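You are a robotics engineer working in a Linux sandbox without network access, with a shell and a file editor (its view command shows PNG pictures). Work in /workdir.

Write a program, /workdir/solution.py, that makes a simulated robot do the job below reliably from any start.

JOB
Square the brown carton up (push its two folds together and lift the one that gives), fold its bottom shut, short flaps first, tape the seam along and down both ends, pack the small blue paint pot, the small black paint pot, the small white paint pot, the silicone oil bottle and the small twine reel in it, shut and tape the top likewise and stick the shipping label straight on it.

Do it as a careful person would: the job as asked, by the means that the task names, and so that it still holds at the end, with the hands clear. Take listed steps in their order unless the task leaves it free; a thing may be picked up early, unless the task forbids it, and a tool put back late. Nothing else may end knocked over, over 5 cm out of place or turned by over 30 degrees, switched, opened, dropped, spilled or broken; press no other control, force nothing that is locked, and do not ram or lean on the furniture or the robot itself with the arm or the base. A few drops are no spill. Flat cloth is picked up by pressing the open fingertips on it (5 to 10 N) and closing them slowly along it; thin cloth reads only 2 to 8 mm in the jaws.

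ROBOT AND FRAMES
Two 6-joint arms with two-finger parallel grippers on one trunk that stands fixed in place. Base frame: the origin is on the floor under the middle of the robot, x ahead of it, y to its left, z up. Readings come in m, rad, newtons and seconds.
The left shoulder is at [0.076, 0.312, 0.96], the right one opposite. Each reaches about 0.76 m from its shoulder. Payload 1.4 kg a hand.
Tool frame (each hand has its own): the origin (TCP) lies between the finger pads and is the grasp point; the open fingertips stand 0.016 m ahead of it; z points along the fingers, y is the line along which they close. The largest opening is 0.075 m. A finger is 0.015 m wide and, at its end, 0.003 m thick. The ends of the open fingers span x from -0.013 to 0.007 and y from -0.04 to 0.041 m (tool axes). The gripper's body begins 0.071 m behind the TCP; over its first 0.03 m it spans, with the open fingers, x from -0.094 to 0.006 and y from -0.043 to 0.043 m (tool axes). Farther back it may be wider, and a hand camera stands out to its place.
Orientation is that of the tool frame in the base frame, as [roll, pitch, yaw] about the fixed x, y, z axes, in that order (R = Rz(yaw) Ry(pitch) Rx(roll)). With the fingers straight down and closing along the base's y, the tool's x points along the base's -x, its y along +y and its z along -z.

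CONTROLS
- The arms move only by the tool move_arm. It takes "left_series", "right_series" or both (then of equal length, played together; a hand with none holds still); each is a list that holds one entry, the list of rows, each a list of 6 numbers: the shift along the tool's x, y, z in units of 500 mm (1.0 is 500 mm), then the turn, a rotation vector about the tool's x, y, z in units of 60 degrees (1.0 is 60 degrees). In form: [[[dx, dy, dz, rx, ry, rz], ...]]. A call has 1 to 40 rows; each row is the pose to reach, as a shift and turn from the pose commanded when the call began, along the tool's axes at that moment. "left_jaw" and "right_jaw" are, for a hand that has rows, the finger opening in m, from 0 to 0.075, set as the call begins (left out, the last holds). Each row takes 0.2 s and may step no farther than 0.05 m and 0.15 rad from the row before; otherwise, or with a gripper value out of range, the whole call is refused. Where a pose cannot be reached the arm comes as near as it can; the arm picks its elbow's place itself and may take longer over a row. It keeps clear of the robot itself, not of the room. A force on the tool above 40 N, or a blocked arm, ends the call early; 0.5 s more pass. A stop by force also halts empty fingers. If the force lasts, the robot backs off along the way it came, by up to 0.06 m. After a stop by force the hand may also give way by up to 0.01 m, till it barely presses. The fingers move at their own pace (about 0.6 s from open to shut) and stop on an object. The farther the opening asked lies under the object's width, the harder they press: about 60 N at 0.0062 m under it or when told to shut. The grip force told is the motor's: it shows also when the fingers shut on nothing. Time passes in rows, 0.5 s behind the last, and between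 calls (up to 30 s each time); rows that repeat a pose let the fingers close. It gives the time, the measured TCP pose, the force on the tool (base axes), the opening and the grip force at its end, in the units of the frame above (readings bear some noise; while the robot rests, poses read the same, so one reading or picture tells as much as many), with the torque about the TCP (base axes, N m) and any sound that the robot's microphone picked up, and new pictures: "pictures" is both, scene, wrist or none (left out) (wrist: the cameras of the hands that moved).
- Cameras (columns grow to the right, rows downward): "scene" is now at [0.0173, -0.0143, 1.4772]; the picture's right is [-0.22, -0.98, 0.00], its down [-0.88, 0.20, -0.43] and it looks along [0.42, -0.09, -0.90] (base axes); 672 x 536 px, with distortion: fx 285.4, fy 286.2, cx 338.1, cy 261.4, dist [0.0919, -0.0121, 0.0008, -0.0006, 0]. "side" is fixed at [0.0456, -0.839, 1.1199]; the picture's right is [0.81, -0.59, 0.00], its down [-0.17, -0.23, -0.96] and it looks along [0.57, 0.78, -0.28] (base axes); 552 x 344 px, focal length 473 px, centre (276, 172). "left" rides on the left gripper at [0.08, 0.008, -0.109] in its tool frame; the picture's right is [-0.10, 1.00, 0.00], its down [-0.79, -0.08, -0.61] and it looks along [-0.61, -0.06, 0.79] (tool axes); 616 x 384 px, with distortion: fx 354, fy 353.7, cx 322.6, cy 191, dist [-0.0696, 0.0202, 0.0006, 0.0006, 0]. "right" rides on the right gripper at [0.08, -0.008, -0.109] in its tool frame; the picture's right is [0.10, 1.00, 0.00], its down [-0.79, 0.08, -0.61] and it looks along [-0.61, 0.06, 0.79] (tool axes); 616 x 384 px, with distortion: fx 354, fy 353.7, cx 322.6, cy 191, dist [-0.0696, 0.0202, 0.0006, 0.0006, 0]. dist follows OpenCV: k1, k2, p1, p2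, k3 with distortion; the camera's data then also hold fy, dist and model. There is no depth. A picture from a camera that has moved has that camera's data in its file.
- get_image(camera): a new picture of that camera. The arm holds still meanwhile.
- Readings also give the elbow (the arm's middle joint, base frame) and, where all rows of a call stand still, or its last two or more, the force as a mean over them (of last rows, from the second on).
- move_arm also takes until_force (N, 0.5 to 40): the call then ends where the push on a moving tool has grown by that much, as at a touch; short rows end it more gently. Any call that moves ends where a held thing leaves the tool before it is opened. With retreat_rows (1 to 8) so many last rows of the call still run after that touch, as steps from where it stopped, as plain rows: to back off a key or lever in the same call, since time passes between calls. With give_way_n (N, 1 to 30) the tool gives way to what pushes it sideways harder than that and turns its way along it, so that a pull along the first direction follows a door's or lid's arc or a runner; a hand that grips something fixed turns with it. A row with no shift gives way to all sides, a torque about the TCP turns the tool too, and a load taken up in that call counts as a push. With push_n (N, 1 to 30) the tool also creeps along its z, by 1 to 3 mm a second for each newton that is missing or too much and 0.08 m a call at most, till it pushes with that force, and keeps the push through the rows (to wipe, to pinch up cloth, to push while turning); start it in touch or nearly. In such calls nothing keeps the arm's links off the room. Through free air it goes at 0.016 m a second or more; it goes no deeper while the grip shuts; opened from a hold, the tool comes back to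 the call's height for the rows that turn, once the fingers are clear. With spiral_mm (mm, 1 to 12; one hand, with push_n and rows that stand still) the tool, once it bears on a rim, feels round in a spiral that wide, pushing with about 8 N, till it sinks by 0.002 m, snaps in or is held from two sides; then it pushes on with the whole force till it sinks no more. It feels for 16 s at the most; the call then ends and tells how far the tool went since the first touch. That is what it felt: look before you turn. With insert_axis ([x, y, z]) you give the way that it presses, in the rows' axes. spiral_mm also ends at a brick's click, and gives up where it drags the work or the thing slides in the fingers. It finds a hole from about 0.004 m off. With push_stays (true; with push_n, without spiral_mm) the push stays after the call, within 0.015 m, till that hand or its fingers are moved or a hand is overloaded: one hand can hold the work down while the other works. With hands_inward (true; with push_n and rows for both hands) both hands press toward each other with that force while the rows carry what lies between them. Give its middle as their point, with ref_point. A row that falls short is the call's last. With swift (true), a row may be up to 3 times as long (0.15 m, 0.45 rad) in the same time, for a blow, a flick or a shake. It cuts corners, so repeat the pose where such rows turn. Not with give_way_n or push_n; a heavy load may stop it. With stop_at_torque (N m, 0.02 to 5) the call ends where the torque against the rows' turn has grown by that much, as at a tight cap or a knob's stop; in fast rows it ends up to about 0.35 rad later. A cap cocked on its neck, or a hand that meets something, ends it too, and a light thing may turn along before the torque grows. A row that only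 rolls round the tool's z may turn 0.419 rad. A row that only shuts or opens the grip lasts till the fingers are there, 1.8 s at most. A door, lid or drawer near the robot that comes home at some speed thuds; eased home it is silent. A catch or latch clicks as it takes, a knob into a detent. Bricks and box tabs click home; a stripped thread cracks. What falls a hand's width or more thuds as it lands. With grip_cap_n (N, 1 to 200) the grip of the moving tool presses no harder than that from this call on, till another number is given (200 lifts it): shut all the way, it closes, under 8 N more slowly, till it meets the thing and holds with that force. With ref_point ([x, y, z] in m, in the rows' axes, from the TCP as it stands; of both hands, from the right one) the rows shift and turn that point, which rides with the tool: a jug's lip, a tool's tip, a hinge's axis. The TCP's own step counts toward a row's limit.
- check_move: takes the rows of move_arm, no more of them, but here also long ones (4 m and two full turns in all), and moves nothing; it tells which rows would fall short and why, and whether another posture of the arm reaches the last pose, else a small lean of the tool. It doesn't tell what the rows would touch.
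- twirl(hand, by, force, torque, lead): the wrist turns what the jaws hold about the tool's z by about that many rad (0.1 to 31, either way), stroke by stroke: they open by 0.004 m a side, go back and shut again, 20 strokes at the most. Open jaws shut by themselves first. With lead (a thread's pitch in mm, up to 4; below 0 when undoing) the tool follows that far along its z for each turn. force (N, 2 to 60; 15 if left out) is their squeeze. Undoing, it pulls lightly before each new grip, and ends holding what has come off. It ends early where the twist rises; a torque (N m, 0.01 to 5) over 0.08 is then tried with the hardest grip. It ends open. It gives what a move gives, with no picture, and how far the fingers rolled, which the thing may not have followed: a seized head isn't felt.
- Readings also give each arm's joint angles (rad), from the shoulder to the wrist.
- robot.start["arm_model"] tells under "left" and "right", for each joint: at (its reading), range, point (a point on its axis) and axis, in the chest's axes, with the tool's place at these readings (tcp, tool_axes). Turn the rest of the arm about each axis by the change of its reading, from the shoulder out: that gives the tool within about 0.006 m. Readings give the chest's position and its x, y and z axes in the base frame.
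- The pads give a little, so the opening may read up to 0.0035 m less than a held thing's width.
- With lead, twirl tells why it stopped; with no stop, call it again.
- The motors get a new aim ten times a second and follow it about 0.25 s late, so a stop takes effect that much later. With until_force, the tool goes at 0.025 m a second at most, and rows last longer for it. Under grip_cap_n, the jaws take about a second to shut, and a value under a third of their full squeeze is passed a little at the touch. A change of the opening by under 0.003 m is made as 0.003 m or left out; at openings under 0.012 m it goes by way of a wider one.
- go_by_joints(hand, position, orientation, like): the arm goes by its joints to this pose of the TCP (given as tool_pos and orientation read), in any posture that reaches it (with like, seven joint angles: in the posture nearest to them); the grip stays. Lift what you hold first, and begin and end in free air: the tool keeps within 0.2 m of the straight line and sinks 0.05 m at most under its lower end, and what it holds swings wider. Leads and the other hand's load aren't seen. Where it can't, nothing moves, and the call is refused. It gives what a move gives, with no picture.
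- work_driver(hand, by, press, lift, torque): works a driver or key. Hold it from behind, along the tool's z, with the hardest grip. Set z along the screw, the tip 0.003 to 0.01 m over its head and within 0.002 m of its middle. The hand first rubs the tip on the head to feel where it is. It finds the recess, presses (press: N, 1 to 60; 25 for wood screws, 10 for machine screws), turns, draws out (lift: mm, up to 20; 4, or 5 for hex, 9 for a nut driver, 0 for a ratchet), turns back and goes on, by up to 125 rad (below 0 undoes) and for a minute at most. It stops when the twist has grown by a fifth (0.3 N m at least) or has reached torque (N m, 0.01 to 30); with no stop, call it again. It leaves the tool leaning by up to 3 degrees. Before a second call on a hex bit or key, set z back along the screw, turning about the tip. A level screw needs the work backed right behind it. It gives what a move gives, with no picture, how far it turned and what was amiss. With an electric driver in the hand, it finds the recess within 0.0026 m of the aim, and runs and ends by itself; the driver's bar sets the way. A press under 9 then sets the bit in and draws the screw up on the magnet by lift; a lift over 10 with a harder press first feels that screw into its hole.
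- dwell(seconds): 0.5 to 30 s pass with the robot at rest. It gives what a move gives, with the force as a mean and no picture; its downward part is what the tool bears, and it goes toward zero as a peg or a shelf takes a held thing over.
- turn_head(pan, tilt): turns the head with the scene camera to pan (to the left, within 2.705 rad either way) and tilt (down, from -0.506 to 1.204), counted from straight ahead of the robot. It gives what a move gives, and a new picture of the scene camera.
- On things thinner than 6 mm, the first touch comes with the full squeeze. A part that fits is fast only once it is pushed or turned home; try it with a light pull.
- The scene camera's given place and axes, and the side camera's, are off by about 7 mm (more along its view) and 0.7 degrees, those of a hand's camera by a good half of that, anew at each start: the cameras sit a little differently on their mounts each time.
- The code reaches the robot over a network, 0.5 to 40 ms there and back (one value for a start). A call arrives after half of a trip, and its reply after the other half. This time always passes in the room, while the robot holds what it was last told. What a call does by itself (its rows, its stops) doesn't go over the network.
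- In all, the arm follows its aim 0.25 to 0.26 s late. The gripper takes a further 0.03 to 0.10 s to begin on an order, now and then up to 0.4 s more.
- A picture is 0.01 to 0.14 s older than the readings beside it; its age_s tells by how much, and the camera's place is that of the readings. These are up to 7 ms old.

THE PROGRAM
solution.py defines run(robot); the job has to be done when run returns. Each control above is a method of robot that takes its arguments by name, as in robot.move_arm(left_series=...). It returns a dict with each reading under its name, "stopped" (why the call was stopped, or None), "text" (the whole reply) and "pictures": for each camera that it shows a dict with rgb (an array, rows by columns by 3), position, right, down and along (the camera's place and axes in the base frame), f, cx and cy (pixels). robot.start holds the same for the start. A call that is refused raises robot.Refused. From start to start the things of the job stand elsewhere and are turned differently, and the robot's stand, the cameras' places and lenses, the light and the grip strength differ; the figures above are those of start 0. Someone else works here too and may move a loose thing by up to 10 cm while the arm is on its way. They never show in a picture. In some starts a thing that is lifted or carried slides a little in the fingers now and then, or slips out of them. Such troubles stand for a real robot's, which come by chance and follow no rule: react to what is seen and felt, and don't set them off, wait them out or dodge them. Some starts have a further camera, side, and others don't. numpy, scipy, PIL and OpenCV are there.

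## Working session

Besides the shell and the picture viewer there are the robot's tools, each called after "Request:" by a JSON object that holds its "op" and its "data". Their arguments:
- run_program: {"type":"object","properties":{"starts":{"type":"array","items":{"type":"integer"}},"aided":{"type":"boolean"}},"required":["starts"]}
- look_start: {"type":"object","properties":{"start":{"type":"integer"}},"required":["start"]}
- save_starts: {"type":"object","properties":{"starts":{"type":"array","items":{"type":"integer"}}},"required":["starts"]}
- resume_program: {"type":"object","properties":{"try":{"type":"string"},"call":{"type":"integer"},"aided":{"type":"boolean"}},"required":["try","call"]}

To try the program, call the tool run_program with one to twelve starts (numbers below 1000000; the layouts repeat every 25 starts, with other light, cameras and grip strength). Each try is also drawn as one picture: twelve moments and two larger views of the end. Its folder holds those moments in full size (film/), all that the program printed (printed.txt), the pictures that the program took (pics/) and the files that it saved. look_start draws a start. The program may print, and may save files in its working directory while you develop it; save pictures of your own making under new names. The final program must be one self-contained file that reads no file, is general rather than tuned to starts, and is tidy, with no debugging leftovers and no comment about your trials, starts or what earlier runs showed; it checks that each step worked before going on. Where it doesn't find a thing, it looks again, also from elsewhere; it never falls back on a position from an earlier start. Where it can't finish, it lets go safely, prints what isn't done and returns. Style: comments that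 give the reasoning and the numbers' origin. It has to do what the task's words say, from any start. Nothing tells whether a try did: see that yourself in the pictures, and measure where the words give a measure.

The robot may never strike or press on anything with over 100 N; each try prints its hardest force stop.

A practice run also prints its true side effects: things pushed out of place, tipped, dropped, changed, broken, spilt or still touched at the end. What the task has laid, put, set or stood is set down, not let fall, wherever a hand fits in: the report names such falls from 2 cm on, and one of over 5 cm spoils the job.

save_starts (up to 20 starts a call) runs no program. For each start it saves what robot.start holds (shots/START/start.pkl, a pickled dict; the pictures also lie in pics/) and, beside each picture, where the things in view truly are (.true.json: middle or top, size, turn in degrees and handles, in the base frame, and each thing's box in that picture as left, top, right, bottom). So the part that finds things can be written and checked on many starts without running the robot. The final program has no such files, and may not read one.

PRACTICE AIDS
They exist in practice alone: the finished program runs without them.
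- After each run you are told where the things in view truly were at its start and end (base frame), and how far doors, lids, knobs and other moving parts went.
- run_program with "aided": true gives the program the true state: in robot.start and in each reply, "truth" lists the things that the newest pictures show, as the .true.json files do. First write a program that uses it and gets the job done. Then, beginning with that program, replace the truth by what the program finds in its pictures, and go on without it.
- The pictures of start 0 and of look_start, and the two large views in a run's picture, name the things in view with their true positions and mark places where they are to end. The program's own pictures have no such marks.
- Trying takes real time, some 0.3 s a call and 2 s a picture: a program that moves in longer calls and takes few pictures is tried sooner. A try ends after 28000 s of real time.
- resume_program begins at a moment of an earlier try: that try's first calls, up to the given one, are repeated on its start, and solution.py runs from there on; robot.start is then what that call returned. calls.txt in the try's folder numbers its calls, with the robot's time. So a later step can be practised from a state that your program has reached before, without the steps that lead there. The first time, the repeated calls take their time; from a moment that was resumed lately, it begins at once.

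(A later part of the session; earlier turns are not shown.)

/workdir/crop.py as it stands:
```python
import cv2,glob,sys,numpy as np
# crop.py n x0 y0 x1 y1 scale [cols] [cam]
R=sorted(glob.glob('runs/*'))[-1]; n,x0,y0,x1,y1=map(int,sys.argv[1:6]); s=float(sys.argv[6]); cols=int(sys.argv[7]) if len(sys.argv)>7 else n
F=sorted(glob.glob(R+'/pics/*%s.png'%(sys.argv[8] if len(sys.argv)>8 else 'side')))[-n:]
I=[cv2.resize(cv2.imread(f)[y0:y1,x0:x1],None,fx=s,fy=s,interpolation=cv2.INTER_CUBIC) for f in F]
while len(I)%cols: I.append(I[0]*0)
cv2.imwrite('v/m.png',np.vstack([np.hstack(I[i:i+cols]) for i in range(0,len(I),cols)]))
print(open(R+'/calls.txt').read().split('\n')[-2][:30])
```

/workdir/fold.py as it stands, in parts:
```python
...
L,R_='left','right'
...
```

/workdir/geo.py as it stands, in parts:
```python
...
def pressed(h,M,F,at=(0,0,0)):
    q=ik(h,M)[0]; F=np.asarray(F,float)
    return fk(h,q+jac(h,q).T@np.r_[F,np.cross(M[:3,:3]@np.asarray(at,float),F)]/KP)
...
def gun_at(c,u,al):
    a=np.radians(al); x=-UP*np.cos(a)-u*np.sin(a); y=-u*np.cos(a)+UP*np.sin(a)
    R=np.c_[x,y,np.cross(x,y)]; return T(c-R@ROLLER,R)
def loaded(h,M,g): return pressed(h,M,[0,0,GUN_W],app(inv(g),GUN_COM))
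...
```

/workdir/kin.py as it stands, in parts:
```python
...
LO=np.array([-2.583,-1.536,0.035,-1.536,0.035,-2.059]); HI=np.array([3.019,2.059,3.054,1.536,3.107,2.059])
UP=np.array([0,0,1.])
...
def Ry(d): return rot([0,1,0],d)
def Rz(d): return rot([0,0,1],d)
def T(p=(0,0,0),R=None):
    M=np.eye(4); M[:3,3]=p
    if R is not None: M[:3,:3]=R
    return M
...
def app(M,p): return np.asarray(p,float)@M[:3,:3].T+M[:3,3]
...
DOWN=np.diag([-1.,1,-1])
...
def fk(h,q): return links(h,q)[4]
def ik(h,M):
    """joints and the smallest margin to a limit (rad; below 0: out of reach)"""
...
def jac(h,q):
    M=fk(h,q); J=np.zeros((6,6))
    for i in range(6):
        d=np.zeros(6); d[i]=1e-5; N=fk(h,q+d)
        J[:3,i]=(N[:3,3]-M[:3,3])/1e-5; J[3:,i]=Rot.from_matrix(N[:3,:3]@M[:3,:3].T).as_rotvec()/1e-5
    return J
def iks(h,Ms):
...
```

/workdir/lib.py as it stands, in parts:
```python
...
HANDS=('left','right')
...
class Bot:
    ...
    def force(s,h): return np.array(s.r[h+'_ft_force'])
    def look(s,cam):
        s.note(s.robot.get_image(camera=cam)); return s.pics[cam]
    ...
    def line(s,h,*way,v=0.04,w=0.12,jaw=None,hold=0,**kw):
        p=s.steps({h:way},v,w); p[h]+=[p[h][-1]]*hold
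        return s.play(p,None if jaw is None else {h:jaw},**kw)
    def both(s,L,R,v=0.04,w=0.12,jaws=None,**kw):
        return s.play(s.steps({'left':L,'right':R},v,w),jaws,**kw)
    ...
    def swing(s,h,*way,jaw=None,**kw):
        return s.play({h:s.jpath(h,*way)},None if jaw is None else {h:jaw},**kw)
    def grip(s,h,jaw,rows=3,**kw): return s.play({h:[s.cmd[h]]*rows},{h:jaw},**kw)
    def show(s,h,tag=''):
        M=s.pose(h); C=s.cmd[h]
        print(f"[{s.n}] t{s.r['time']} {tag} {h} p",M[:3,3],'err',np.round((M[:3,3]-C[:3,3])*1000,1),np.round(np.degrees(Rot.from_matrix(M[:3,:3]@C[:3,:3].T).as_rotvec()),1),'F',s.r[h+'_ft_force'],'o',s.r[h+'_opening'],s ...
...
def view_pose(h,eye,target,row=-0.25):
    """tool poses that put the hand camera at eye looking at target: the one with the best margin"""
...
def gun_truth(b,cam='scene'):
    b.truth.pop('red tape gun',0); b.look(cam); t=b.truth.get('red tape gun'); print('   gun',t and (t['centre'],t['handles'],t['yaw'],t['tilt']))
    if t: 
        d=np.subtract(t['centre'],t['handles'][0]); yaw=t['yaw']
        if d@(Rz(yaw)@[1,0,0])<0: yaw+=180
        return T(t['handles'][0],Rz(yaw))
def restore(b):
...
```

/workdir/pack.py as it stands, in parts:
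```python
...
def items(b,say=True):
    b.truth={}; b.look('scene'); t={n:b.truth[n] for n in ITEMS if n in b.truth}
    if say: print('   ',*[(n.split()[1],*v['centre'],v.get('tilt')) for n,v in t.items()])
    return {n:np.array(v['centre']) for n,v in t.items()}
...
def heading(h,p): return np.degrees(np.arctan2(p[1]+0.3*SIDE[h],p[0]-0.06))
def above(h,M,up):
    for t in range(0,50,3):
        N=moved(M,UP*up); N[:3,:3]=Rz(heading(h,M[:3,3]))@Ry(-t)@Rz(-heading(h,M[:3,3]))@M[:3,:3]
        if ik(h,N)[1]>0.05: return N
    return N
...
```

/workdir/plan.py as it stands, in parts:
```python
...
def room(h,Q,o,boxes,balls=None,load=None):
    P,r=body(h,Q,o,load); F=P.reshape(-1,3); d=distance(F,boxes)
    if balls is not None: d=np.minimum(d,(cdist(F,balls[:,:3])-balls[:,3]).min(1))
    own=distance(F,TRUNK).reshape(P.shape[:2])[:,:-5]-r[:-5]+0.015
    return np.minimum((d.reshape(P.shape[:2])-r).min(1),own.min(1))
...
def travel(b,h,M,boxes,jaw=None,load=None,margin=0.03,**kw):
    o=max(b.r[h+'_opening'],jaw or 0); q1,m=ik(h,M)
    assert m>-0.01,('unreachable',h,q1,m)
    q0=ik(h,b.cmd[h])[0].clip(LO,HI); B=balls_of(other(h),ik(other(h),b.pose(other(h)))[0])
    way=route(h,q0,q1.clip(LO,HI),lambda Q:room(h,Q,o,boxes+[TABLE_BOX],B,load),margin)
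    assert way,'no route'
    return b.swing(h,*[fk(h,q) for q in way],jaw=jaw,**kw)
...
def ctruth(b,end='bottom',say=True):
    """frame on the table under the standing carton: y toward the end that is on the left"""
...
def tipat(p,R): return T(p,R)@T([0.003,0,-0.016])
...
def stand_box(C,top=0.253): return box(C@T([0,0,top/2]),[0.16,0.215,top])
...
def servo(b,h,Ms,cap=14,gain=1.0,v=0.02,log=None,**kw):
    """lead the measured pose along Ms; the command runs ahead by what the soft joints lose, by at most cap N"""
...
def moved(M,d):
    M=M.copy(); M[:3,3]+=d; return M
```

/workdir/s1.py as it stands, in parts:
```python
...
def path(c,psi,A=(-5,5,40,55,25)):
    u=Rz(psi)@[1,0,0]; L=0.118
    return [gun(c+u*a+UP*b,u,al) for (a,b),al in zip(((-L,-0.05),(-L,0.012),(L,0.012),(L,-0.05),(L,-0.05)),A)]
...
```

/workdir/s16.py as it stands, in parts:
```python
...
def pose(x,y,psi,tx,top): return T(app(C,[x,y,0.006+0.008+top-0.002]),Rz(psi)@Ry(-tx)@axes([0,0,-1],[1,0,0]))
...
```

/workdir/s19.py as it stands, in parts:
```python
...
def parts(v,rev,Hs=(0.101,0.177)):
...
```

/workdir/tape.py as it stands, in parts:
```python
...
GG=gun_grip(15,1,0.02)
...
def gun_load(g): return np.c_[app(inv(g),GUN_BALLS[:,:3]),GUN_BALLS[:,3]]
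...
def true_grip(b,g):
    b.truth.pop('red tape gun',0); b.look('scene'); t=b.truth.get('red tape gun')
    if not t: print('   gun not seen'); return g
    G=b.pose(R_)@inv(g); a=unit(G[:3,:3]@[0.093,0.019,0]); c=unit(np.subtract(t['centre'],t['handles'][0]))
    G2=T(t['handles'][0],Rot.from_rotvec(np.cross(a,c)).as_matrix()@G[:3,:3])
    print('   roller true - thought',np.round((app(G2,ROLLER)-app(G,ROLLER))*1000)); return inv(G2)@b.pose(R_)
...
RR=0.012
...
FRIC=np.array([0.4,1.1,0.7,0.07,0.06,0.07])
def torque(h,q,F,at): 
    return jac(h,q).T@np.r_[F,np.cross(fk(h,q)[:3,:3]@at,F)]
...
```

View /workdir/v/m.png

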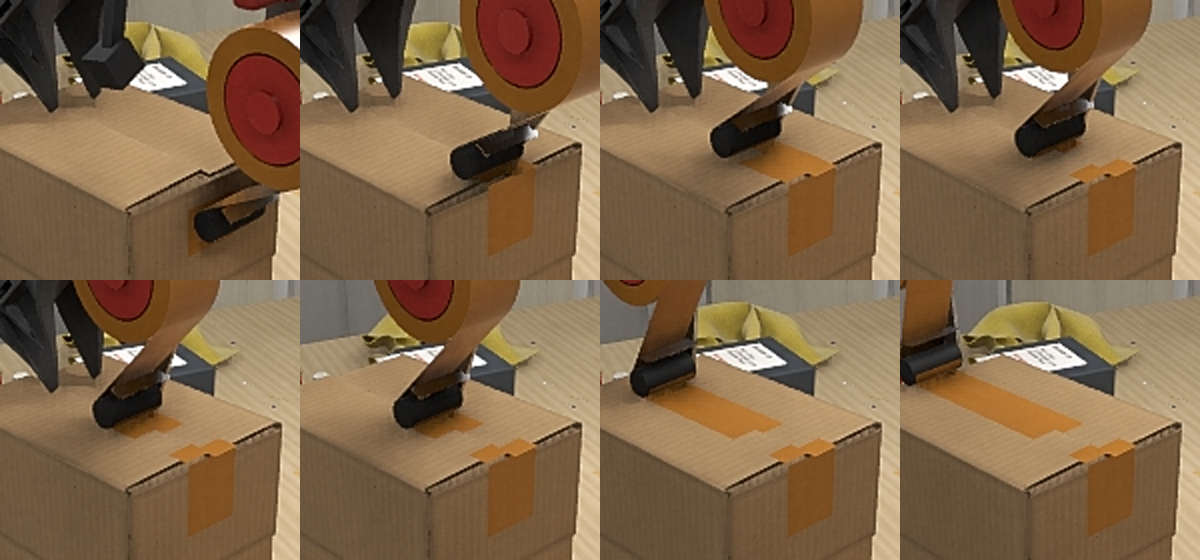

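```bash
cd /workdir && cat > s21.py <<'E'
from s19 import *
for cx,cy,yaw,tmax in eval(sys.argv[1]):
  for H in (0.101,0.177):
    F=lambda w:np.r_[cx,cy,yaw,w[5],w[6],w[7],12,w[:5]]
    def f2(w):
        d=parts(F(w),1,(H,))[H]; return -min(d.values())
    r=de(f2,[(-0.062,0.065),(-0.08,0.09),(-130,0),(20,tmax),(-170,170),(40,100),(-10,45),(0,0.035)],popsize=7,maxiter=40,seed=0,polish=False,tol=0)
    print(cx,cy,yaw,H,round(-r.fun*1000),np.round(r.x,2).tolist(),{k:round(x*1000) for k,x in parts(F(r.x),1,(H,))[H].items() if k in('mr','own','k','ml')},flush=True)
E
export OMP_NUM_THREADS=1; (python3 s21.py "[(.47,-.22,30,42),(.47,-.22,45,42),(.47,-.22,60,42)]" > /tmp/a0 &  python3 s21.py "[(.5,-.2,45,42),(.5,-.2,60,42),(.47,-.22,45,65)]" > /tmp/a1; wait); cat /tmp/a0 /tmp/a1
```

```text
0.47 -0.22 30 0.101 8 [-0.06, 0.04, -41.98, 40.05, -11.93, 71.5, 18.0, 0.03] {'mr': 129, 'own': 8, 'ml': 149, 'k': 15}
0.47 -0.22 30 0.177 6 [0.03, 0.06, -74.47, 34.71, -130.04, 82.06, 26.92, 0.03] {'mr': 101, 'own': 6, 'ml': 81, 'k': 9}
0.47 -0.22 45 0.101 28 [0.06, 0.08, -94.76, 41.72, -75.31, 43.26, 36.03, 0.02] {'mr': 70, 'own': 50, 'ml': 36, 'k': 28}
0.47 -0.22 45 0.177 32 [0.06, 0.01, -62.46, 37.33, -131.44, 53.72, 21.54, 0.02] {'mr': 81, 'own': 34, 'ml': 38, 'k': 32}
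0.47 -0.22 60 0.101 28 [0.06, 0.09, -103.83, 40.46, -85.08, 40.17, 20.46, 0.01] {'mr': 30, 'own': 28, 'ml': 35, 'k': 32}
0.47 -0.22 60 0.177 36 [0.06, 0.08, -88.15, 40.46, -73.31, 46.93, 7.09, 0.01] {'mr': 69, 'own': 46, 'ml': 81, 'k': 36}
0.5 -0.2 45 0.101 26 [0.06, 0.02, -82.94, 42.0, -154.16, 51.7, 30.76, 0.02] {'mr': 72, 'own': 26, 'ml': 47, 'k': 38}
0.5 -0.2 45 0.177 19 [0.06, 0.07, -80.12, 41.6, 2.17, 60.72, 19.38, 0.01] {'mr': 25, 'own': 21, 'ml': 39, 'k': 19}
0.5 -0.2 60 0.101 21 [0.06, 0.06, -81.13, 41.7, -50.43, 40.02, 19.24, 0.03] {'mr': 33, 'own': 21, 'ml': 116, 'k': 23}
0.5 -0.2 60 0.177 30 [0.06, 0.08, -87.49, 40.82, -81.79, 45.5, 4.75, 0.03] {'mr': 69, 'own': 32, 'ml': 37, 'k': 30}
0.47 -0.22 45 0.101 51 [0.06, 0.06, -104.85, 64.18, -25.59, 41.94, 34.06, 0.02] {'mr': 90, 'own': 55, 'ml': 66, 'k': 51}
0.47 -0.22 45 0.177 55 [0.06, -0.0, -87.52, 64.74, -0.52, 47.59, 21.39, 0.02] {'mr': 91, 'own': 55, 'ml': 67, 'k': 55}
```

```bash
cd /workdir && cat >> tape.py <<'E'
class Roll:
    """roller in the seam's plane: (y,z) in the carton's frame"""
    def __init__(s,b,C,g): s.b=b; s.C=C; s.g=g; s.at=app(inv(g),ROLLER); s.bias=np.zeros(3); s.q=ik(R_,b.pose(R_))[0]; s.fr=np.zeros(6); s.p=s.where()
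    def where(s): return app(inv(s.C),app(s.b.pose(R_),s.at))
    def to(s,y,z,t,F,al):
        b=s.b; n=np.array([0,np.cos(np.radians(t)),-np.sin(np.radians(t))]); R=s.C[:3,:3]
        goal=np.array([0,y,z]); s.bias-=0.4*n*(n@s.bias)
        q=ik(R_,gun_at(app(s.C,goal),R[:,1],al)@s.g)[0]; s.fr+=np.clip(np.abs(q-s.q)/0.008,0,1)*(np.sign(q-s.q)*FRIC*0.8-s.fr); s.q=q
        tau=torque(R_,q,R@(n*F+s.bias),s.at)+torque(R_,q,UP*GUN_W,app(inv(s.g),GUN_COM))+s.fr
        b.line(R_,fk(R_,np.clip(q+tau/KP,LO+0.005,HI-0.005)),v=0.008)
        s.p=s.where(); e=s.p-goal; s.bias=np.clip(s.bias-80*(e-n*(n@e)),-3,3)
        print(f'({t:.0f} {-(R@n)@(b.force(R_)+UP*GUN_W):.1f}',*np.round(s.p*1000).astype(int),end=') ')
        if np.abs(e).max()>0.04: raise RuntimeError('roller lost')
def strip_start(r,H):
    z=H-0.056; top=H+0.003+RR
    for i in range(3): r.to(min(r.p[1],-0.09),z,0,4,0)
    wall=r.p[1]
    for z in np.arange(z+0.01,H-0.01,0.01): r.to(wall,z,0,4,0); wall=(wall+r.p[1])/2
    print()
    for z in np.arange(H-0.006,top+0.012,0.004):
        r.to(wall,z,0,2.5,0)
        if r.p[2]>top-0.004: break
    for y,t,F in ((0.010,45,2.5),(0.016,60,2.5),(0.021,80,3),(0.026,90,5)): r.to(wall+y,top,t,F,1)
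    print(); return wall
def strip_end(r,H,al,F=3):
    top=r.p[2]; y=r.p[1]
    while r.p[2]>top-0.005 and y<0.14: y+=0.004; r.to(y,top,90,5,al)
    y=r.p[1]+0.003; print(); r.to(y,top-0.012,120,3,al); r.to(y,top-0.018,160,2,al); wall=y
    for z in np.arange(top-0.022,H-0.06,-0.008): r.to(max(r.p[1],wall-0.03),z,180,F,al)
    print()
E
cat > solution.py <<'E'
import sys; sys.path.insert(0,'/workdir')
from pack import *
def run(robot):
    sys.stdout=open('out.txt','w',buffering=1)
    b=Bot(robot); restore(b); H=0.101; end='top'; h=R_
    C=T([0.462,-0.222,0.74],Rz(5)); u=C[:3,1]; g=true_grip(b,GG); A=lambda y,z,al:gun_at(app(C,[0,y,z]),u,al)@g
    servo(b,h,[A(-0.125,H-0.055,0)]*2,cap=12); r=Roll(b,C,g)
    wall=strip_start(r,H)
    for y in np.arange(wall+0.036,wall+0.065,0.012): r.to(y,r.p[2],90,6,4)
    print(); ctruth(b,end)
    M=b.pose(L); b.line(L,M,moved(M,[0,0.07,0.015]),v=0.02); b.swing(L,T([0.36,0.3,0.9],aim(-30,45)))
    for y in np.arange(y+0.015,0.09,0.015): r.to(y,r.p[2],90,6,np.interp(y,[-0.05,0.08],[6,44]))
    print(); ctruth(b,end); b.look('side'); true_grip(b,g)
    strip_end(r,H,45,2)
    ctruth(b,end); b.look('side'); true_grip(b,g)
    p=r.p; b.line(h,loaded(h,A(p[1]+0.03,p[2],45),g)); ctruth(b,end); b.look('side'); b.line(h,loaded(h,A(p[1]+0.04,H+0.1,30),g)); ctruth(b,end); b.look('side')
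    b.line(h,loaded(h,A(-0.1,H+0.1,0),g)); b.look('side')
    travel(b,L,view_pose(L,[0.4,0.1,0.95],app(C,[0,0.1,0.06]))[1],[stand_box(C,H)]+ITEMS15[1:2]); b.look('left')
E
cat > m2.sh <<'E'
#!/bin/bash
# out.txt + last n side crops + last picture of a wrist camera
cd /workdir; R=$(ls -d runs/* | tail -1); cat $R/out.txt; python3 crop.py ${1:-4} 150 40 420 320 0.9 ${1:-4}; python3 - <<EE
import cv2,glob,numpy as np
a=cv2.imread('v/m.png'); F=sorted(glob.glob('$R/pics/*${2:-left}.png'))
if F: b=cv2.imread(F[-1]); b=cv2.resize(b,(int(616*a.shape[0]/384),a.shape[0])); cv2.imwrite('v/m.png',np.hstack([a,b]))
EE
E
chmod +x m2.sh
```

```text
(no output)
```

Request:
{"op": "resume_program", "data": {"try": "runs/054_start15", "call": 749, "aided": true}}

```text
start 15: the program ran to its end; ended at 787 s after 68 calls; force stops 0; side effects: pk gun is still touched; picture: runs/058_start15/film.png
truly, at the start (base frame, m): brown carton middle [0.475, -0.122, 0.742], turned -90.0 degrees; small blue paint pot middle [0.383, 0.095, 0.776], turned 95.0 degrees; brown carton inside top [0.43, -0.122, 0.821], turned -90.0 degrees; small black paint pot middle [0.366, 0.171, 0.776], turned 103.0 degrees; small white paint pot middle [0.349, 0.247, 0.776], turned 111.0 degrees; silicone oil bottle middle [0.454, 0.144, 0.783], turned 103.0 degrees; small twine reel middle [0.434, 0.232, 0.772], turned -77.0 degrees; shipping label middle [0.589, 0.14, 0.815], turned -90.0 degrees; brown carton left bottom flap middle [0.389, -0.094, 0.748], turned to 0.0 degrees (shut 90.0, open 0.0); brown carton front bottom flap middle [0.385, -0.122, 0.742], turned to 0.0 degrees (shut 90.0, open 0.0); brown carton left wall middle [0.475, -0.094, 0.748], turned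 to 2.0 degrees (shut 90.0, open 0.0); brown carton back bottom flap middle [0.385, -0.277, 0.751], turned to 0.0 degrees (shut 90.0, open 0.0); brown carton right bottom flap middle [0.389, -0.305, 0.744], turned to -0.0 degrees (shut 90.0, open 0.0); brown carton back wall middle [0.475, -0.277, 0.751], turned to 178.0 degrees (shut 90.0, open 0.0); brown carton right wall middle [0.475, -0.305, 0.744], turned to 2.0 degrees (shut 90.0, open 0.0); brown carton left top flap middle [0.561, -0.094, 0.748], turned to 0.0 degrees (shut 90.0, open 0.0)
truly, at the end (base frame, m): brown carton middle [0.544, -0.241, 0.792], turned -84.0 degrees; shipping label middle [0.589, 0.14, 0.815], turned -90.0 degrees; red tape gun middle [0.468, -0.376, 1.08], turned -66.0 degrees; brown carton left wall middle [0.454, -0.147, 0.792], turned to 87.5 degrees (shut 90.0, open 0.0); brown carton left top flap middle [0.459, -0.185, 0.831], turned to 102.5 degrees (shut 90.0, open 0.0); brown carton left bottom flap middle [0.459, -0.186, 0.746], turned to 89.7 degrees (shut 90.0, open 0.0); order board middle [0.407, 0.18, 0.743], turned 102.0 degrees; label feeder middle [0.615, 0.14, 0.777], turned -90.0 degrees; brown carton front top flap middle [0.505, -0.246, 0.843], turned to 90.1 degrees (shut 90.0, open 0.0); brown carton back top flap middle [0.426, -0.261, 0.843], turned to 90.2 degrees (shut 90.0, open 0.0); brown carton back wall middle [0.387, -0.265, 0.793], turned to 92.5 degrees (shut 90.0, open 0.0); brown carton front bottom flap middle [0.504, -0.246, 0.742], turned to 89.9 degrees (shut 90.0, open 0.0); brown carton right top flap middle [0.471, -0.32, 0.839], turned to 89.9 degrees (shut 90.0, open 0.0); brown carton right wall middle [0.477, -0.359, 0.792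], turned to 87.5 degrees (shut 90.0, open 0.0); yellow towel middle [0.685, 0.336, 0.762], its own corners [[0.629, 0.38, 0.741], [0.591, 0.296, 0.768], [0.617, 0.269, 0.741], [0.825, 0.274, 0.743]], 28% lying open
truly, parts that move: brown carton left bottom flap turns from 90 (shut) to 0 (open) degrees: 0 at the start, 0 to 89.7 on the way, 89.7 at the end; brown carton front bottom flap turns from 90 (shut) to 0 (open) degrees: 0 at the start, 0 to 89.9 on the way, 89.9 at the end; brown carton left wall turns from 90 (shut) to 0 (open) degrees: 2 at the start, 2 to 87.5 on the way, 87.5 at the end; brown carton back bottom flap turns from 90 (shut) to 0 (open) degrees: 0 at the start, 0 to 0 on the way, 0 at the end; brown carton right bottom flap turns from 90 (shut) to 0 (open) degrees: -0 at the start, -0 to -0 on the way, -0 at the end; brown carton back wall turns from 90 (shut) to 0 (open) degrees: 178 at the start, 92.5 to 178 on the way, 92.5 at the end; brown carton right wall turns from 90 (shut) to 0 (open) degrees: 2 at the start, 2 to 87.5 on the way, 87.5 at the end; brown carton left top flap turns from 90 (shut) to 0 (open) degrees: 0 at the start, 0 to 102.5 on the way, 102.5 at the end
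```

```bash
cd /workdir && ./m2.sh 4
```

```text
restored from /workdir/runs/054_start15/log.pkl
   roller true - thought [-24.  23.   3.]
   r off [ 1. -0.  6.] F [-0.2, 0.1, -4.0]
(0 2.4 -1 -112 45) (0 4.9 3 -111 48) (0 5.6 3 -110 47) (0 4.5 -3 -110 51) (0 4.4 -4 -110 61) (0 2.1 -1 -110 72) (0 5.5 1 -110 86) 
(0 2.6 2 -111 97) (0 4.1 2 -110 99) (0 3.6 1 -110 103) (0 2.9 1 -109 108) (0 2.4 1 -106 112) (0 1.5 -1 -106 113) (45 3.4 -3 -105 114) (60 2.9 -2 -104 116) (80 1.4 0 -87 119) (90 5.5 -3 -75 117) 
(90 5.4 -2 -74 116) (90 4.5 -2 -65 115) (90 5.7 -2 -51 115) 
   C [ 0.462 -0.221  0.839] 5 bt=90.2 ft=90.2 lt=102.5 rt=89.9 lw=87.5 rw=87.5
(90 6.0 -1 -32 114) (90 4.0 2 -21 114) (90 3.4 2 -3 113) (90 5.5 1 8 112) (90 4.5 0 24 112) (90 6.4 0 38 112) (90 5.4 3 54 111) (90 6.6 3 71 111) (90 5.0 4 83 111) 
   C [ 0.462 -0.22   0.839] 5 bt=90.3 ft=90.1 lt=102.5 rt=90.0 lw=87.5 rw=87.5
   roller true - thought [-15.  -4.   5.]
(90 5.7 4 88 112) (90 4.4 2 91 112) (90 3.7 2 93 111) (90 4.6 1 99 112) (90 4.8 1 101 111) (90 4.6 2 110 111) (90 4.4 2 110 111) (90 0.8 3 127 102) 
(120 0.6 -4 125 90) (160 1.3 -1 123 94) (180 2.4 -4 112 89) (180 2.8 -4 101 83) (180 3.2 -3 89 75) (180 1.3 -1 89 71) (180 1.1 -1 89 60) (180 2.5 -1 90 52) (180 0.8 0 89 42) 
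   C [ 0.466 -0.253  0.839] 6 bt=90.2 ft=90.1 lt=102.5 rt=89.9 lw=87.5 rw=87.5
   roller true - thought [-17.   3.   2.]
   C [ 0.466 -0.253  0.839] 6 bt=90.2 ft=90.1 lt=102.5 rt=89.9 lw=87.5 rw=87.5
   C [ 0.466 -0.253  0.839] 6 bt=90.2 ft=90.1 lt=102.5 rt=89.9 lw=87.5
817 786.7 s get_image
```

View /workdir/v/m.png

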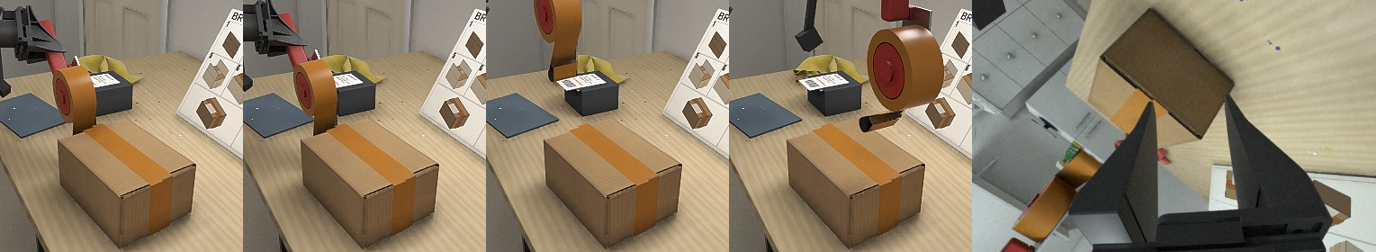

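```bash
cd /workdir && python3 - <<'E'
import cv2,glob,numpy as np
f=sorted(glob.glob('runs/058_start15/pics/*left.png'))[-1]
a=cv2.resize(cv2.imread(f)[0:230,170:420],None,fx=2,fy=2,interpolation=cv2.INTER_CUBIC)
cv2.imwrite('v/m.png',np.clip(a*1.9,0,255).astype(np.uint8))
E
```

```text
(no output)
```

View /workdir/v/m.png

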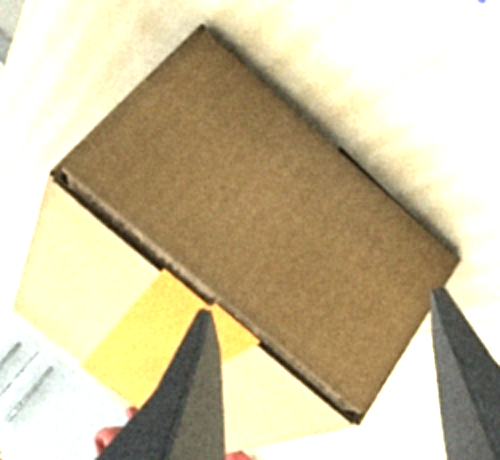

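```bash
cd /workdir && cat > s22.py <<'E'
from pack import *
th=np.arange(-30,300,5)
for cx,cy in ((0.46,-0.225),(0.44,-0.25),(0.42,-0.2)):
 for H in (0.101,0.177):
  res=[]
  for rho,dl,t,r in itertools.product((0.03,0.05,0.07),range(-60,61,20),(25,32,40),(0,180)):
    Ms=np.array([T([cx,cy,0.744+H],Rz(a))@T([rho,0,0],aim(180+dl,t,r))@T([0,0,-0.016]) for a in th]); q,m=iks(L,Ms)
    ok=(m>0.06); ok[ok]&=room(L,q[ok],0.075,[])>0.04 if ok.any() else True
    if ok.any():
        runs=[g for g in np.split(np.arange(len(th)),np.where(np.diff(ok))[0]+1) if ok[g[0]]]; g=max(runs,key=len); res.append((int(th[g[-1]]-th[g[0]]),int(th[g[0]]),rho,dl,t,r))
  res.sort(key=lambda x:-x[0]); print(cx,cy,H,res[:2],[x for x in res if x[2]==0.07][:1],[x for x in res if x[4]==32][:1])
E
python3 s22.py
```

```text
0.46 -0.225 0.101 [(75, 90, 0.07, 0, 40, 0), (70, 105, 0.07, -20, 40, 0)] [(75, 90, 0.07, 0, 40, 0)] [(45, 105, 0.07, 0, 32, 0)]
0.46 -0.225 0.177 [(55, 100, 0.07, 0, 40, 0), (50, 115, 0.07, -20, 40, 0)] [(55, 100, 0.07, 0, 40, 0)] []
0.44 -0.25 0.101 [(65, 105, 0.07, -20, 40, 0), (65, 90, 0.07, 0, 40, 0)] [(65, 105, 0.07, -20, 40, 0)] [(30, 110, 0.07, 0, 32, 0)]
0.44 -0.25 0.177 [(40, 115, 0.07, -20, 40, 0), (40, 105, 0.07, 0, 40, 0)] [(40, 115, 0.07, -20, 40, 0)] []
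0.42 -0.2 0.101 [(100, 90, 0.07, -20, 40, 0), (100, 75, 0.07, 0, 40, 0)] [(100, 90, 0.07, -20, 40, 0)] [(85, 95, 0.07, -20, 32, 0)]
0.42 -0.2 0.177 [(85, 70, 0.07, 20, 40, 0), (80, 100, 0.07, -20, 40, 0)] [(85, 70, 0.07, 20, 40, 0)] [(60, 95, 0.07, 0, 32, 0)]
```

```bash
cd /workdir && tail -8 runs/058_start15/calls.txt | cut -c1-60; cat runs/054_start15/solution.py | tail -n +4 | cut -c1-250; cat runs/051_start15/solution.py | tail -n +4 | cut -c1-250
```

```text
810 780.3 s get_image
811 781.8 s move_arm
812 781.8 s get_image
813 781.9 s get_image
814 784.2 s move_arm
815 784.2 s get_image
816 786.7 s move_arm
817 786.7 s get_image
    sys.stdout=open('out.txt','w',buffering=1)
    b=Bot(robot); restore(b); H=0.101; end='top'; h=R_
    C=T([0.463,-0.222,0.74],Rz(5)); boxes=[stand_box(C,H)]
    M=T(app(C,[0,0.075,H+0.003]),C[:3,:3]@aim(-68,37))@T(-HEEL); print(ik(L,M)[1])
    b.line(L,b.pose(L)); servo(b,L,[moved(M,UP*0.01),M]); M=b.pose(L); b.line(L,pressed(L,M,-UP*11,HEEL),v=0.01); b.show(L)
    G=T([0.351,-0.611,0.769],Rz(24))
    gun_pick(b,G,GG,boxes); b.line(h,loaded(h,moved(G@GG,UP*0.12),GG),v=0.02); b.head(-0.5,1.0)
    C=ctruth(b,end); u=C[:3,1]; A=lambda y,z,al,g:gun_at(app(C,[0,y,z]),u,al)@g
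    travel(b,h,loaded(h,A(-0.16,H+0.01,0,GG),GG),boxes,load=gun_load(GG),margin=0.02); servo(b,h,[A(-0.16,H+0.01,0,GG)]*2,cap=12); g=true_grip(b,GG)
    P=seam(H,0.07); servo(b,h,[A(-0.125,H-0.07,0,g)]*2,cap=12); ln=Lean(b,h,g)
    for F,p in ((2,P[:1]+P[:2]),(3,P[2:4]),(4.5,P[4:6]),(5,P[6:11]),(6,P[11:18])):
        tape_run(ln,C,p,F); ctruth(b,end); b.look('side')
    M=b.pose(L); b.line(L,M,moved(M,[0,0.05,0.04]),v=0.02); b.swing(L,T([0.42,0.28,0.97],aim(-50,45))); C=ctruth(b,end); b.look('side')
    tape_run(ln,C,P[18:-11],6); ctruth(b,end); b.look('side'); true_grip(b,g)
    pickle.dump((ln.g,ln.bias,ln.off,ln.q,ln.fr),open('/workdir/ln.pkl','wb'))
    sys.stdout=open('out.txt','w',buffering=1)
    b=Bot(robot); restore(b); H=0.101; end='top'; h=R_
    C=T([0.463,-0.222,0.74],Rz(5)); boxes=[stand_box(C,H)]
    G=T([0.351,-0.611,0.769],Rz(24)); print([round(ik(h,moved(G@GG,UP*z))[1],2) for z in (0,0.08)])
    gun_pick(b,G,GG,boxes); b.line(h,loaded(h,moved(G@GG,UP*0.12),GG),v=0.02); b.head(-0.5,1.0)
    u=C[:3,1]; A=lambda y,z,al,g:gun_at(app(C,[0,y,z]),u,al)@g
    travel(b,h,loaded(h,A(-0.16,H+0.01,0,GG),GG),boxes,load=gun_load(GG),margin=0.02); servo(b,h,[A(-0.16,H+0.01,0,GG)]*2,cap=12); g=true_grip(b,GG)
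    servo(b,h,[A(-0.15,H+0.02,0,g)]*2,cap=12); g=true_grip(b,g); b.look('left'); b.look('right'); b.look('side')
    P=seam(H); off=np.zeros(3); b.push={}
    servo(b,h,[A(-0.135,H-0.058,0,g)]*2,cap=12)
    tape_run(b,C,g,P[:1]*3,6,off); tape_run(b,C,g,P[1:5],6,off); ctruth(b,end); b.look('side'); tape_run(b,C,g,P[5:10],7,off); ctruth(b,end); b.look('side')
    g=true_grip(b,g); tape_run(b,C,g,P[10:17],6,off); ctruth(b,end); b.look('side'); b.look('left')
    M=b.pose(L); b.line(L,M,moved(M,[0,0.05,0.04]),v=0.02); b.swing(L,T([0.42,0.28,0.97],aim(-50,45))); C=ctruth(b,end); b.look('side')
    g=true_grip(b,g); tape_run(b,C,g,P[17:-10],6,off); ctruth(b,end); b.look('side'); print(b.cmd[h],g)
    np.save('/workdir/g.npy',g)
```

```bash
cd /workdir && cat > solution.py <<'E'
import sys; sys.path.insert(0,'/workdir')
from pack import *
def spin(b,C,H,end,goal,a0,a1,rho=0.045,F=5):
    h=R_; at=lambda c,a:T([c[0],c[1],TABLE+H+0.004],Rz(a))@T([0,rho,0],DOWN@Rz(ROLL))@T([0.003,0,-0.016])
    best=None
    for ROLL in (0,90,180,270):
        A=np.linspace(a0,a1,13); Ms=[at(C[:2,3]+(goal-C[:2,3])*i/12,a) for i,a in enumerate(A)]; q,m=iks(h,Ms); print(ROLL,m.min().round(2),np.abs(np.diff(q,axis=0)).max().round(2))
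        if best is None or m.min()>best[0]: best=(m.min(),Ms)
    Ms=best[1]; travel(b,h,above(h,Ms[0],0.03),[stand_box(C,H)],jaw=0.075,margin=0.015); servo(b,h,[Ms[0]]*2)
    P=[pressed(h,M,-UP*F) for M in Ms]; b.line(h,P[0],v=0.01); b.show(h); b.look('side')
    for i in (1,5,9): b.line(h,*P[i:i+4],w=0.1); b.show(h); ctruth(b,end); b.look('side')
    b.line(h,Ms[-1],above(h,Ms[-1],0.05)); return ctruth(b,end)
def run(robot):
    sys.stdout=open('out.txt','w',buffering=1)
    b=Bot(robot); restore(b); H=0.101; end='top'; h=R_
    C=T([0.466,-0.253,0.74],Rz(6)); boxes=[stand_box(C,H)]
    G=T([0.351,-0.611,0.769],Rz(24))
    travel(b,h,loaded(h,moved(G@GG,UP*0.1),GG),boxes,load=gun_load(GG)); b.line(h,loaded(h,moved(G@GG,UP*0.02),GG),G@GG,v=0.02); b.grip(h,0.06); b.line(h,moved(G@GG,UP*0.08)); gun_truth(b,'right')
    C=spin(b,C,H,end,np.array([0.46,-0.235]),6,190)
E
python3 dry.py 058_start15 784.3 0.466,-0.253,6 2>&1 | tail -5; cat /tmp/dry/out.txt | head
```

```text
dry ok
restored from /workdir/runs/058_start15/log.pkl
   gun None
0 -0.94 5.99
90 0.46 0.27
180 -0.95 5.99
270 -1.08 5.95
   r off [ 0. -0. -0.] F [-0.5, 0.9, -6.1]
[8] t784.2  right p [ 0.454 -0.21   0.847] err [-0. -0.  0.] [-0.  0. -0.] F [-0.5, 0.9, -6.1] o 0.075 51.2 
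[9] t784.2  right p [ 0.418 -0.231  0.85 ] err [-0. -0.  0.] [ 0. -0. -0.] F [-0.5, 0.9, -6.1] o 0.075 51.2 
[10] t784.2  right p [ 0.422 -0.269  0.85 ] err [-0. -0.  0.] [0. 0. 0.] F [-0.5, 0.9, -6.1] o 0.075 51.2 
```

Request:
{"op": "resume_program", "data": {"try": "runs/058_start15", "call": 815, "aided": true}}

```text
start 15: the program ran to its end; ended at 810 s after 21 calls; force stops 0; side effects: none; picture: runs/059_start15/film.png
truly, at the start (base frame, m): brown carton middle [0.475, -0.122, 0.742], turned -90.0 degrees; small blue paint pot middle [0.383, 0.095, 0.776], turned 95.0 degrees; brown carton inside top [0.43, -0.122, 0.821], turned -90.0 degrees; small black paint pot middle [0.366, 0.171, 0.776], turned 103.0 degrees; small white paint pot middle [0.349, 0.247, 0.776], turned 111.0 degrees; silicone oil bottle middle [0.454, 0.144, 0.783], turned 103.0 degrees; small twine reel middle [0.434, 0.232, 0.772], turned -77.0 degrees; shipping label middle [0.589, 0.14, 0.815], turned -90.0 degrees; brown carton left bottom flap middle [0.389, -0.094, 0.748], turned to 0.0 degrees (shut 90.0, open 0.0); brown carton front bottom flap middle [0.385, -0.122, 0.742], turned to 0.0 degrees (shut 90.0, open 0.0); brown carton left wall middle [0.475, -0.094, 0.748], turned to 2.0 degrees (shut 90.0, open 0.0); brown carton back bottom flap middle [0.385, -0.277, 0.751], turned to 0.0 degrees (shut 90.0, open 0.0); brown carton right bottom flap middle [0.389, -0.305, 0.744], turned to -0.0 degrees (shut 90.0, open 0.0); brown carton back wall middle [0.475, -0.277, 0.751], turned to 178.0 degrees (shut 90.0, open 0.0); brown carton right wall middle [0.475, -0.305, 0.744], turned to 2.0 degrees (shut 90.0, open 0.0); brown carton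 left top flap middle [0.561, -0.094, 0.748], turned to 0.0 degrees (shut 90.0, open 0.0)
truly, at the end (base frame, m): brown carton middle [0.512, -0.256, 0.792], turned -66.0 degrees; shipping label middle [0.589, 0.14, 0.815], turned -90.0 degrees; brown carton front top flap middle [0.476, -0.271, 0.843], turned to 90.1 degrees (shut 90.0, open 0.0); brown carton back top flap middle [0.406, -0.31, 0.843], turned to 90.1 degrees (shut 90.0, open 0.0); brown carton right top flap middle [0.467, -0.353, 0.839], turned to 89.8 degrees (shut 90.0, open 0.0); brown carton left top flap middle [0.415, -0.228, 0.831], turned to 102.4 degrees (shut 90.0, open 0.0); brown carton back wall middle [0.37, -0.326, 0.793], turned to 92.5 degrees (shut 90.0, open 0.0); brown carton right wall middle [0.485, -0.388, 0.792], turned to 87.5 degrees (shut 90.0, open 0.0); brown carton left wall middle [0.398, -0.193, 0.792], turned to 87.5 degrees (shut 90.0, open 0.0); order board middle [0.407, 0.18, 0.743], turned 102.0 degrees; red tape gun middle [0.43, -0.568, 0.769], turned 19.0 degrees; label feeder middle [0.615, 0.14, 0.777], turned -90.0 degrees; yellow towel middle [0.685, 0.336, 0.762], its own corners [[0.629, 0.38, 0.741], [0.591, 0.296, 0.768], [0.617, 0.269, 0.741], [0.825, 0.274, 0.743]], 28% lying open; carton leaflet middle [0.855, -0.21, 0.873], turned -90.0 degrees
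truly, parts that move: brown carton left bottom flap turns from 90 (shut) to 0 (open) degrees: 0 at the start, 0 to 0 on the way, 0 at the end; brown carton front bottom flap turns from 90 (shut) to 0 (open) degrees: 0 at the start, 0 to 0 on the way, 0 at the end; brown carton left wall turns from 90 (shut) to 0 (open) degrees: 2 at the start, 2 to 87.5 on the way, 87.5 at the end; brown carton back bottom flap turns from 90 (shut) to 0 (open) degrees: 0 at the start, 0 to 0 on the way, 0 at the end; brown carton right bottom flap turns from 90 (shut) to 0 (open) degrees: -0 at the start, -0 to -0 on the way, -0 at the end; brown carton back wall turns from 90 (shut) to 0 (open) degrees: 178 at the start, 92.5 to 178 on the way, 92.5 at the end; brown carton right wall turns from 90 (shut) to 0 (open) degrees: 2 at the start, 2 to 87.5 on the way, 87.5 at the end; brown carton left top flap turns from 90 (shut) to 0 (open) degrees: 0 at the start, 0 to 102.5 on the way, 102.4 at the end
```

```bash
cd /workdir && ./m2.sh 4 none
```

```text
restored from /workdir/runs/058_start15/log.pkl
   gun ([0.43, -0.568, 0.769], [[0.347, -0.615, 0.769]], 19.0, 0)
0 -0.94 5.99
90 0.46 0.27
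180 -0.95 5.99
270 -1.08 5.95
   r off [-1. -0.  2.] F [0.4, -1.8, 3.9]
[8] t799.8  right p [ 0.461 -0.207  0.863] err [ 6.7  2.4 15.6] [ 1.3 -1.9 -0.3] F [0.6, 0.6, 4.0] o 0.0748 0.1 
[9] t802.7  right p [ 0.43  -0.22   0.862] err [11.8 11.  12.1] [ 2.8 -2.4 -1.8] F [2.6, 1.6, 3.1] o 0.0748 0.1 
   C [ 0.456 -0.267  0.839] 13 bt=90.1 ft=90.1 lt=102.4 rt=89.8 lw=87.5 rw=87.5
[10] t805.7  right p [ 0.433 -0.259  0.861] err [10.1 10.2 10.5] [ 2.5 -2.2 -1.1] F [-0.2, 1.0, 1.4] o 0.075 0.6 
   C [ 0.442 -0.288  0.839] 23 bt=90.1 ft=90.1 lt=102.4 rt=89.8 lw=87.5 rw=87.5
[11] t808.6  right p [ 0.465 -0.278  0.858] err [ 4.6  2.2 10.3] [ 0.9 -1.6 -1.1] F [0.3, 0.7, 0.8] o 0.0748 0.0 
   C [ 0.442 -0.29   0.839] 24 bt=90.1 ft=90.1 lt=102.4 rt=89.8 lw=87.5 rw=87.5
   C [ 0.442 -0.29   0.839] 24 bt=90.1 ft=90.1 lt=102.4 rt=89.8 lw=87.5 rw=87.5
836 809.8 s get_image
```

View /workdir/v/m.png

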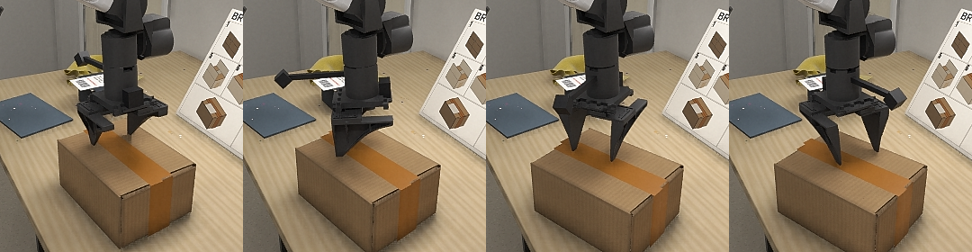

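```bash
cd /workdir && cat >> pack.py <<'E'
def yaw_of(M): return np.degrees(np.arctan2(M[1,0],M[0,0]))
def lean_out(h,p,R,margin=0.1):
    for t in range(0,60,3):
        M=T(p,Rz(heading(h,p))@Ry(-t)@Rz(-heading(h,p))@R)@T(-HEEL)
        if ik(h,M)[1]>margin and ik(h,moved(M,UP*0.02))[1]>0: break
    return M
def servo2(b,Ls,Rs,cap=6):
    for Ms in zip(Ls,Rs):
        P=[]
        for h,M in zip(HANDS,Ms):
            q=ik(h,M)[0]; d=ik(h,b.cmd[h])[0]-ik(h,b.pose(h))[0]; F=np.linalg.lstsq(jac(h,q)[:3].T/KP[:,None],d,rcond=None)[0]
            P.append([fk(h,np.clip(q+d*min(1,cap/max(np.linalg.norm(F),1e-6)),LO+0.005,HI-0.005))])
        b.both(*P,v=0.015)
def twist(b,C,H,goal,by,boxes):
    y0=yaw_of(C); k=int(np.round((y0-by/2+40)/90)); a0=y0-90*k; d,w=(HW,HL) if k%2==0 else (HL,HW); l=w-0.028
    def at(u,out=0,up=0):
        a=a0-by*u; A=T(np.r_[C[:2,3]+(goal-C[:2,3])*u,TABLE+H-0.028+up],Rz(a))
        return tipat(app(A,[-d-0.004-out,l,0]),aim(np.interp(a,[-100,30],[-80,-30]),58,-90)),lean_out(R_,app(A,[d+0.003+out,-l,0]),Rz(a)@DOWN)
    P=[at(u) for u in np.linspace(0,1,2+int(by/12))]; print('  twist',round(a0),k,[min(ik(h,p[i])[1] for p in P).round(2) for i,h in enumerate(HANDS)])
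    travel(b,L,at(0,0.03)[0],boxes+[stand_box(C,H)],jaw=0,margin=0.015); travel(b,R_,at(0,0.025,0.05)[1],boxes+[stand_box(C,H)],jaw=0,margin=0.015)
    servo2(b,*zip(at(0,0.025),at(0,0.012),*P,P[-1])); b.look('side'); b.show(L); b.show(R_)
    b.both([at(1,0.03)[0],at(1,0.04,0.03)[0]],[at(1,0.02)[1],at(1,0.025,0.06)[1]],v=0.02)
E
cat > solution.py <<'E'
import sys; sys.path.insert(0,'/workdir')
from pack import *
def run(robot):
    sys.stdout=open('out.txt','w',buffering=1)
    b=Bot(robot); restore(b); H=0.101; end='top'; h=R_
    C=T([0.442,-0.29,0.74],Rz(24)); boxes=[ITEMS15[1],box(T([0.43,-0.568,0.77],Rz(20)),[0.33,0.14,0.07])]; goal=np.array([0.46,-0.23])
    twist(b,C,H,goal,109,boxes); C=ctruth(b,end)
    twist(b,C,H,goal,(yaw_of(C)-5)%180,boxes); C=ctruth(b,end); b.look('side')
E
python3 dry.py 059_start15 810 0.46,-0.23,-85 2>&1 | tail -5; grep twist /tmp/dry/out.txt
```

```text
dry ok
  twist 24 0 [np.float64(0.11), np.float64(0.1)]
  twist 5 -1 [np.float64(0.28), np.float64(0.15)]
```

Request:
{"op": "resume_program", "data": {"try": "runs/059_start15", "call": 836, "aided": true}}

```text
start 15: the program crashed; ended at 834 s after 19 calls; force stops 0; side effects: none; picture: runs/060_start15/film.png
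truly, at the start (base frame, m): brown carton middle [0.475, -0.122, 0.742], turned -90.0 degrees; small blue paint pot middle [0.383, 0.095, 0.776], turned 95.0 degrees; brown carton inside top [0.43, -0.122, 0.821], turned -90.0 degrees; small black paint pot middle [0.366, 0.171, 0.776], turned 103.0 degrees; small white paint pot middle [0.349, 0.247, 0.776], turned 111.0 degrees; silicone oil bottle middle [0.454, 0.144, 0.783], turned 103.0 degrees; small twine reel middle [0.434, 0.232, 0.772], turned -77.0 degrees; shipping label middle [0.589, 0.14, 0.815], turned -90.0 degrees; brown carton left bottom flap middle [0.389, -0.094, 0.748], turned to 0.0 degrees (shut 90.0, open 0.0); brown carton front bottom flap middle [0.385, -0.122, 0.742], turned to 0.0 degrees (shut 90.0, open 0.0); brown carton left wall middle [0.475, -0.094, 0.748], turned to 2.0 degrees (shut 90.0, open 0.0); brown carton back bottom flap middle [0.385, -0.277, 0.751], turned to 0.0 degrees (shut 90.0, open 0.0); brown carton right bottom flap middle [0.389, -0.305, 0.744], turned to -0.0 degrees (shut 90.0, open 0.0); brown carton back wall middle [0.475, -0.277, 0.751], turned to 178.0 degrees (shut 90.0, open 0.0); brown carton right wall middle [0.475, -0.305, 0.744], turned to 2.0 degrees (shut 90.0, open 0.0); brown carton left top flap middle [0.561, -0.094, 0.748], turned to 0.0 degrees (shut 90.0, open 0.0)
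truly, at the end (base frame, m): brown carton middle [0.401, -0.26, 0.792], turned -106.0 degrees; shipping label middle [0.589, 0.14, 0.815], turned -90.0 degrees; brown carton right top flap middle [0.304, -0.306, 0.839], turned to 89.7 degrees (shut 90.0, open 0.0); brown carton front top flap middle [0.363, -0.249, 0.843], turned to 90.0 degrees (shut 90.0, open 0.0); brown carton right wall middle [0.294, -0.344, 0.792], turned to 87.5 degrees (shut 90.0, open 0.0); brown carton back top flap middle [0.284, -0.234, 0.843], turned to 90.0 degrees (shut 90.0, open 0.0); brown carton front bottom flap middle [0.363, -0.249, 0.742], turned to 89.9 degrees (shut 90.0, open 0.0); brown carton left wall middle [0.352, -0.139, 0.793], turned to 87.5 degrees (shut 90.0, open 0.0); brown carton left top flap middle [0.344, -0.176, 0.831], turned to 102.0 degrees (shut 90.0, open 0.0); brown carton left bottom flap middle [0.343, -0.177, 0.746], turned to 89.7 degrees (shut 90.0, open 0.0); brown carton back wall middle [0.246, -0.223, 0.793], turned to 92.5 degrees (shut 90.0, open 0.0); brown carton back bottom flap middle [0.284, -0.234, 0.742], turned to 89.9 degrees (shut 90.0, open 0.0); label feeder middle [0.615, 0.14, 0.777], turned -90.0 degrees; red tape gun middle [0.43, -0.568, 0.769], turned 19.0 degrees; order board middle [0.407, 0.18, 0.743], turned 102.0 degrees; carton leaflet middle [0.855, -0.21, 0.873], turned -90.0 degrees
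truly, parts that move: brown carton left bottom flap turns from 90 (shut) to 0 (open) degrees: 0 at the start, 0 to 89.7 on the way, 89.7 at the end; brown carton front bottom flap turns from 90 (shut) to 0 (open) degrees: 0 at the start, 0 to 89.9 on the way, 89.9 at the end; brown carton left wall turns from 90 (shut) to 0 (open) degrees: 2 at the start, 2 to 87.5 on the way, 87.5 at the end; brown carton back bottom flap turns from 90 (shut) to 0 (open) degrees: 0 at the start, 0 to 89.9 on the way, 89.9 at the end; brown carton right bottom flap turns from 90 (shut) to 0 (open) degrees: -0 at the start, -0 to -0 on the way, -0 at the end; brown carton back wall turns from 90 (shut) to 0 (open) degrees: 178 at the start, 92.5 to 178 on the way, 92.5 at the end; brown carton right wall turns from 90 (shut) to 0 (open) degrees: 2 at the start, 2 to 87.5 on the way, 87.5 at the end; brown carton left top flap turns from 90 (shut) to 0 (open) degrees: 0 at the start, 0 to 102.5 on the way, 102 at the end
Traceback (most recent call last):
  File "solution.py", line 8, in run
    twist(b,C,H,goal,(yaw_of(C)-5)%180,boxes); C=ctruth(b,end); b.look('side')
    ~~~~~^^^^^^^^^^^^^^^^^^^^^^^^^^^^^^^^^^^^
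  File "/workdir/pack.py", line 40, in twist
    travel(b,L,at(0,0.03)[0],boxes+[stand_box(C,H)],jaw=0,margin=0.015); travel(b,R_,at(0,0.025,0.05)[1],boxes+[stand_box(C,H)],jaw=0,margin=0.015)
    ~~~~~~^^^^^^^^^^^^^^^^^^^^^^^^^^^^^^^^^^^^^^^^^^^^^^^^^^^^^^^^^^^^^
  File "/workdir/plan.py", line 51, in travel
    assert m>-0.01,('unreachable',h,q1,m)
           ^^^^^^^
AssertionError: ('unreachable', 'left', array([1.454, 1.208, 0.971, 0.2  , 2.319, 2.189]), np.float64(-0.1300542444474444))
```

```bash
cd /workdir && ./m2.sh 3 none
```

```text
restored from /workdir/runs/059_start15/log.pkl
  twist 24 0 [np.float64(0.11), np.float64(0.1)]
  SHORT left row 4 (row 4: the arm would meet the robot's body; short by 0.003 m and 0.0 rad)
  SHORT left row 1 (row 1: the arm would meet the robot's body; short by 0.006 m and 0.0 rad)
[16] t832.2  left p [ 0.524 -0.128  0.822] err [ 0.3  0.3 -1.1] [ 0.8 -0.7  0.3] F [-2.8, 0.4, 0.3] o 0.0 29.0 
[16] t832.2  right p [ 0.39  -0.324  0.828] err [18.9 -1.2 11. ] [-0.5 -5.  -0.8] F [1.9, -1.4, 0.3] o 0.0 39.1 
   C [ 0.324 -0.241  0.839] -16 bb=89.9 fb=89.9 lb=89.7 bt=90.0 ft=90.0 lt=102.0 rt=89.7 lw=87.5 rw=87.5
  twist 74 -1 [np.float64(-0.12), np.float64(0.33)]
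855 834.0 s get_image
```

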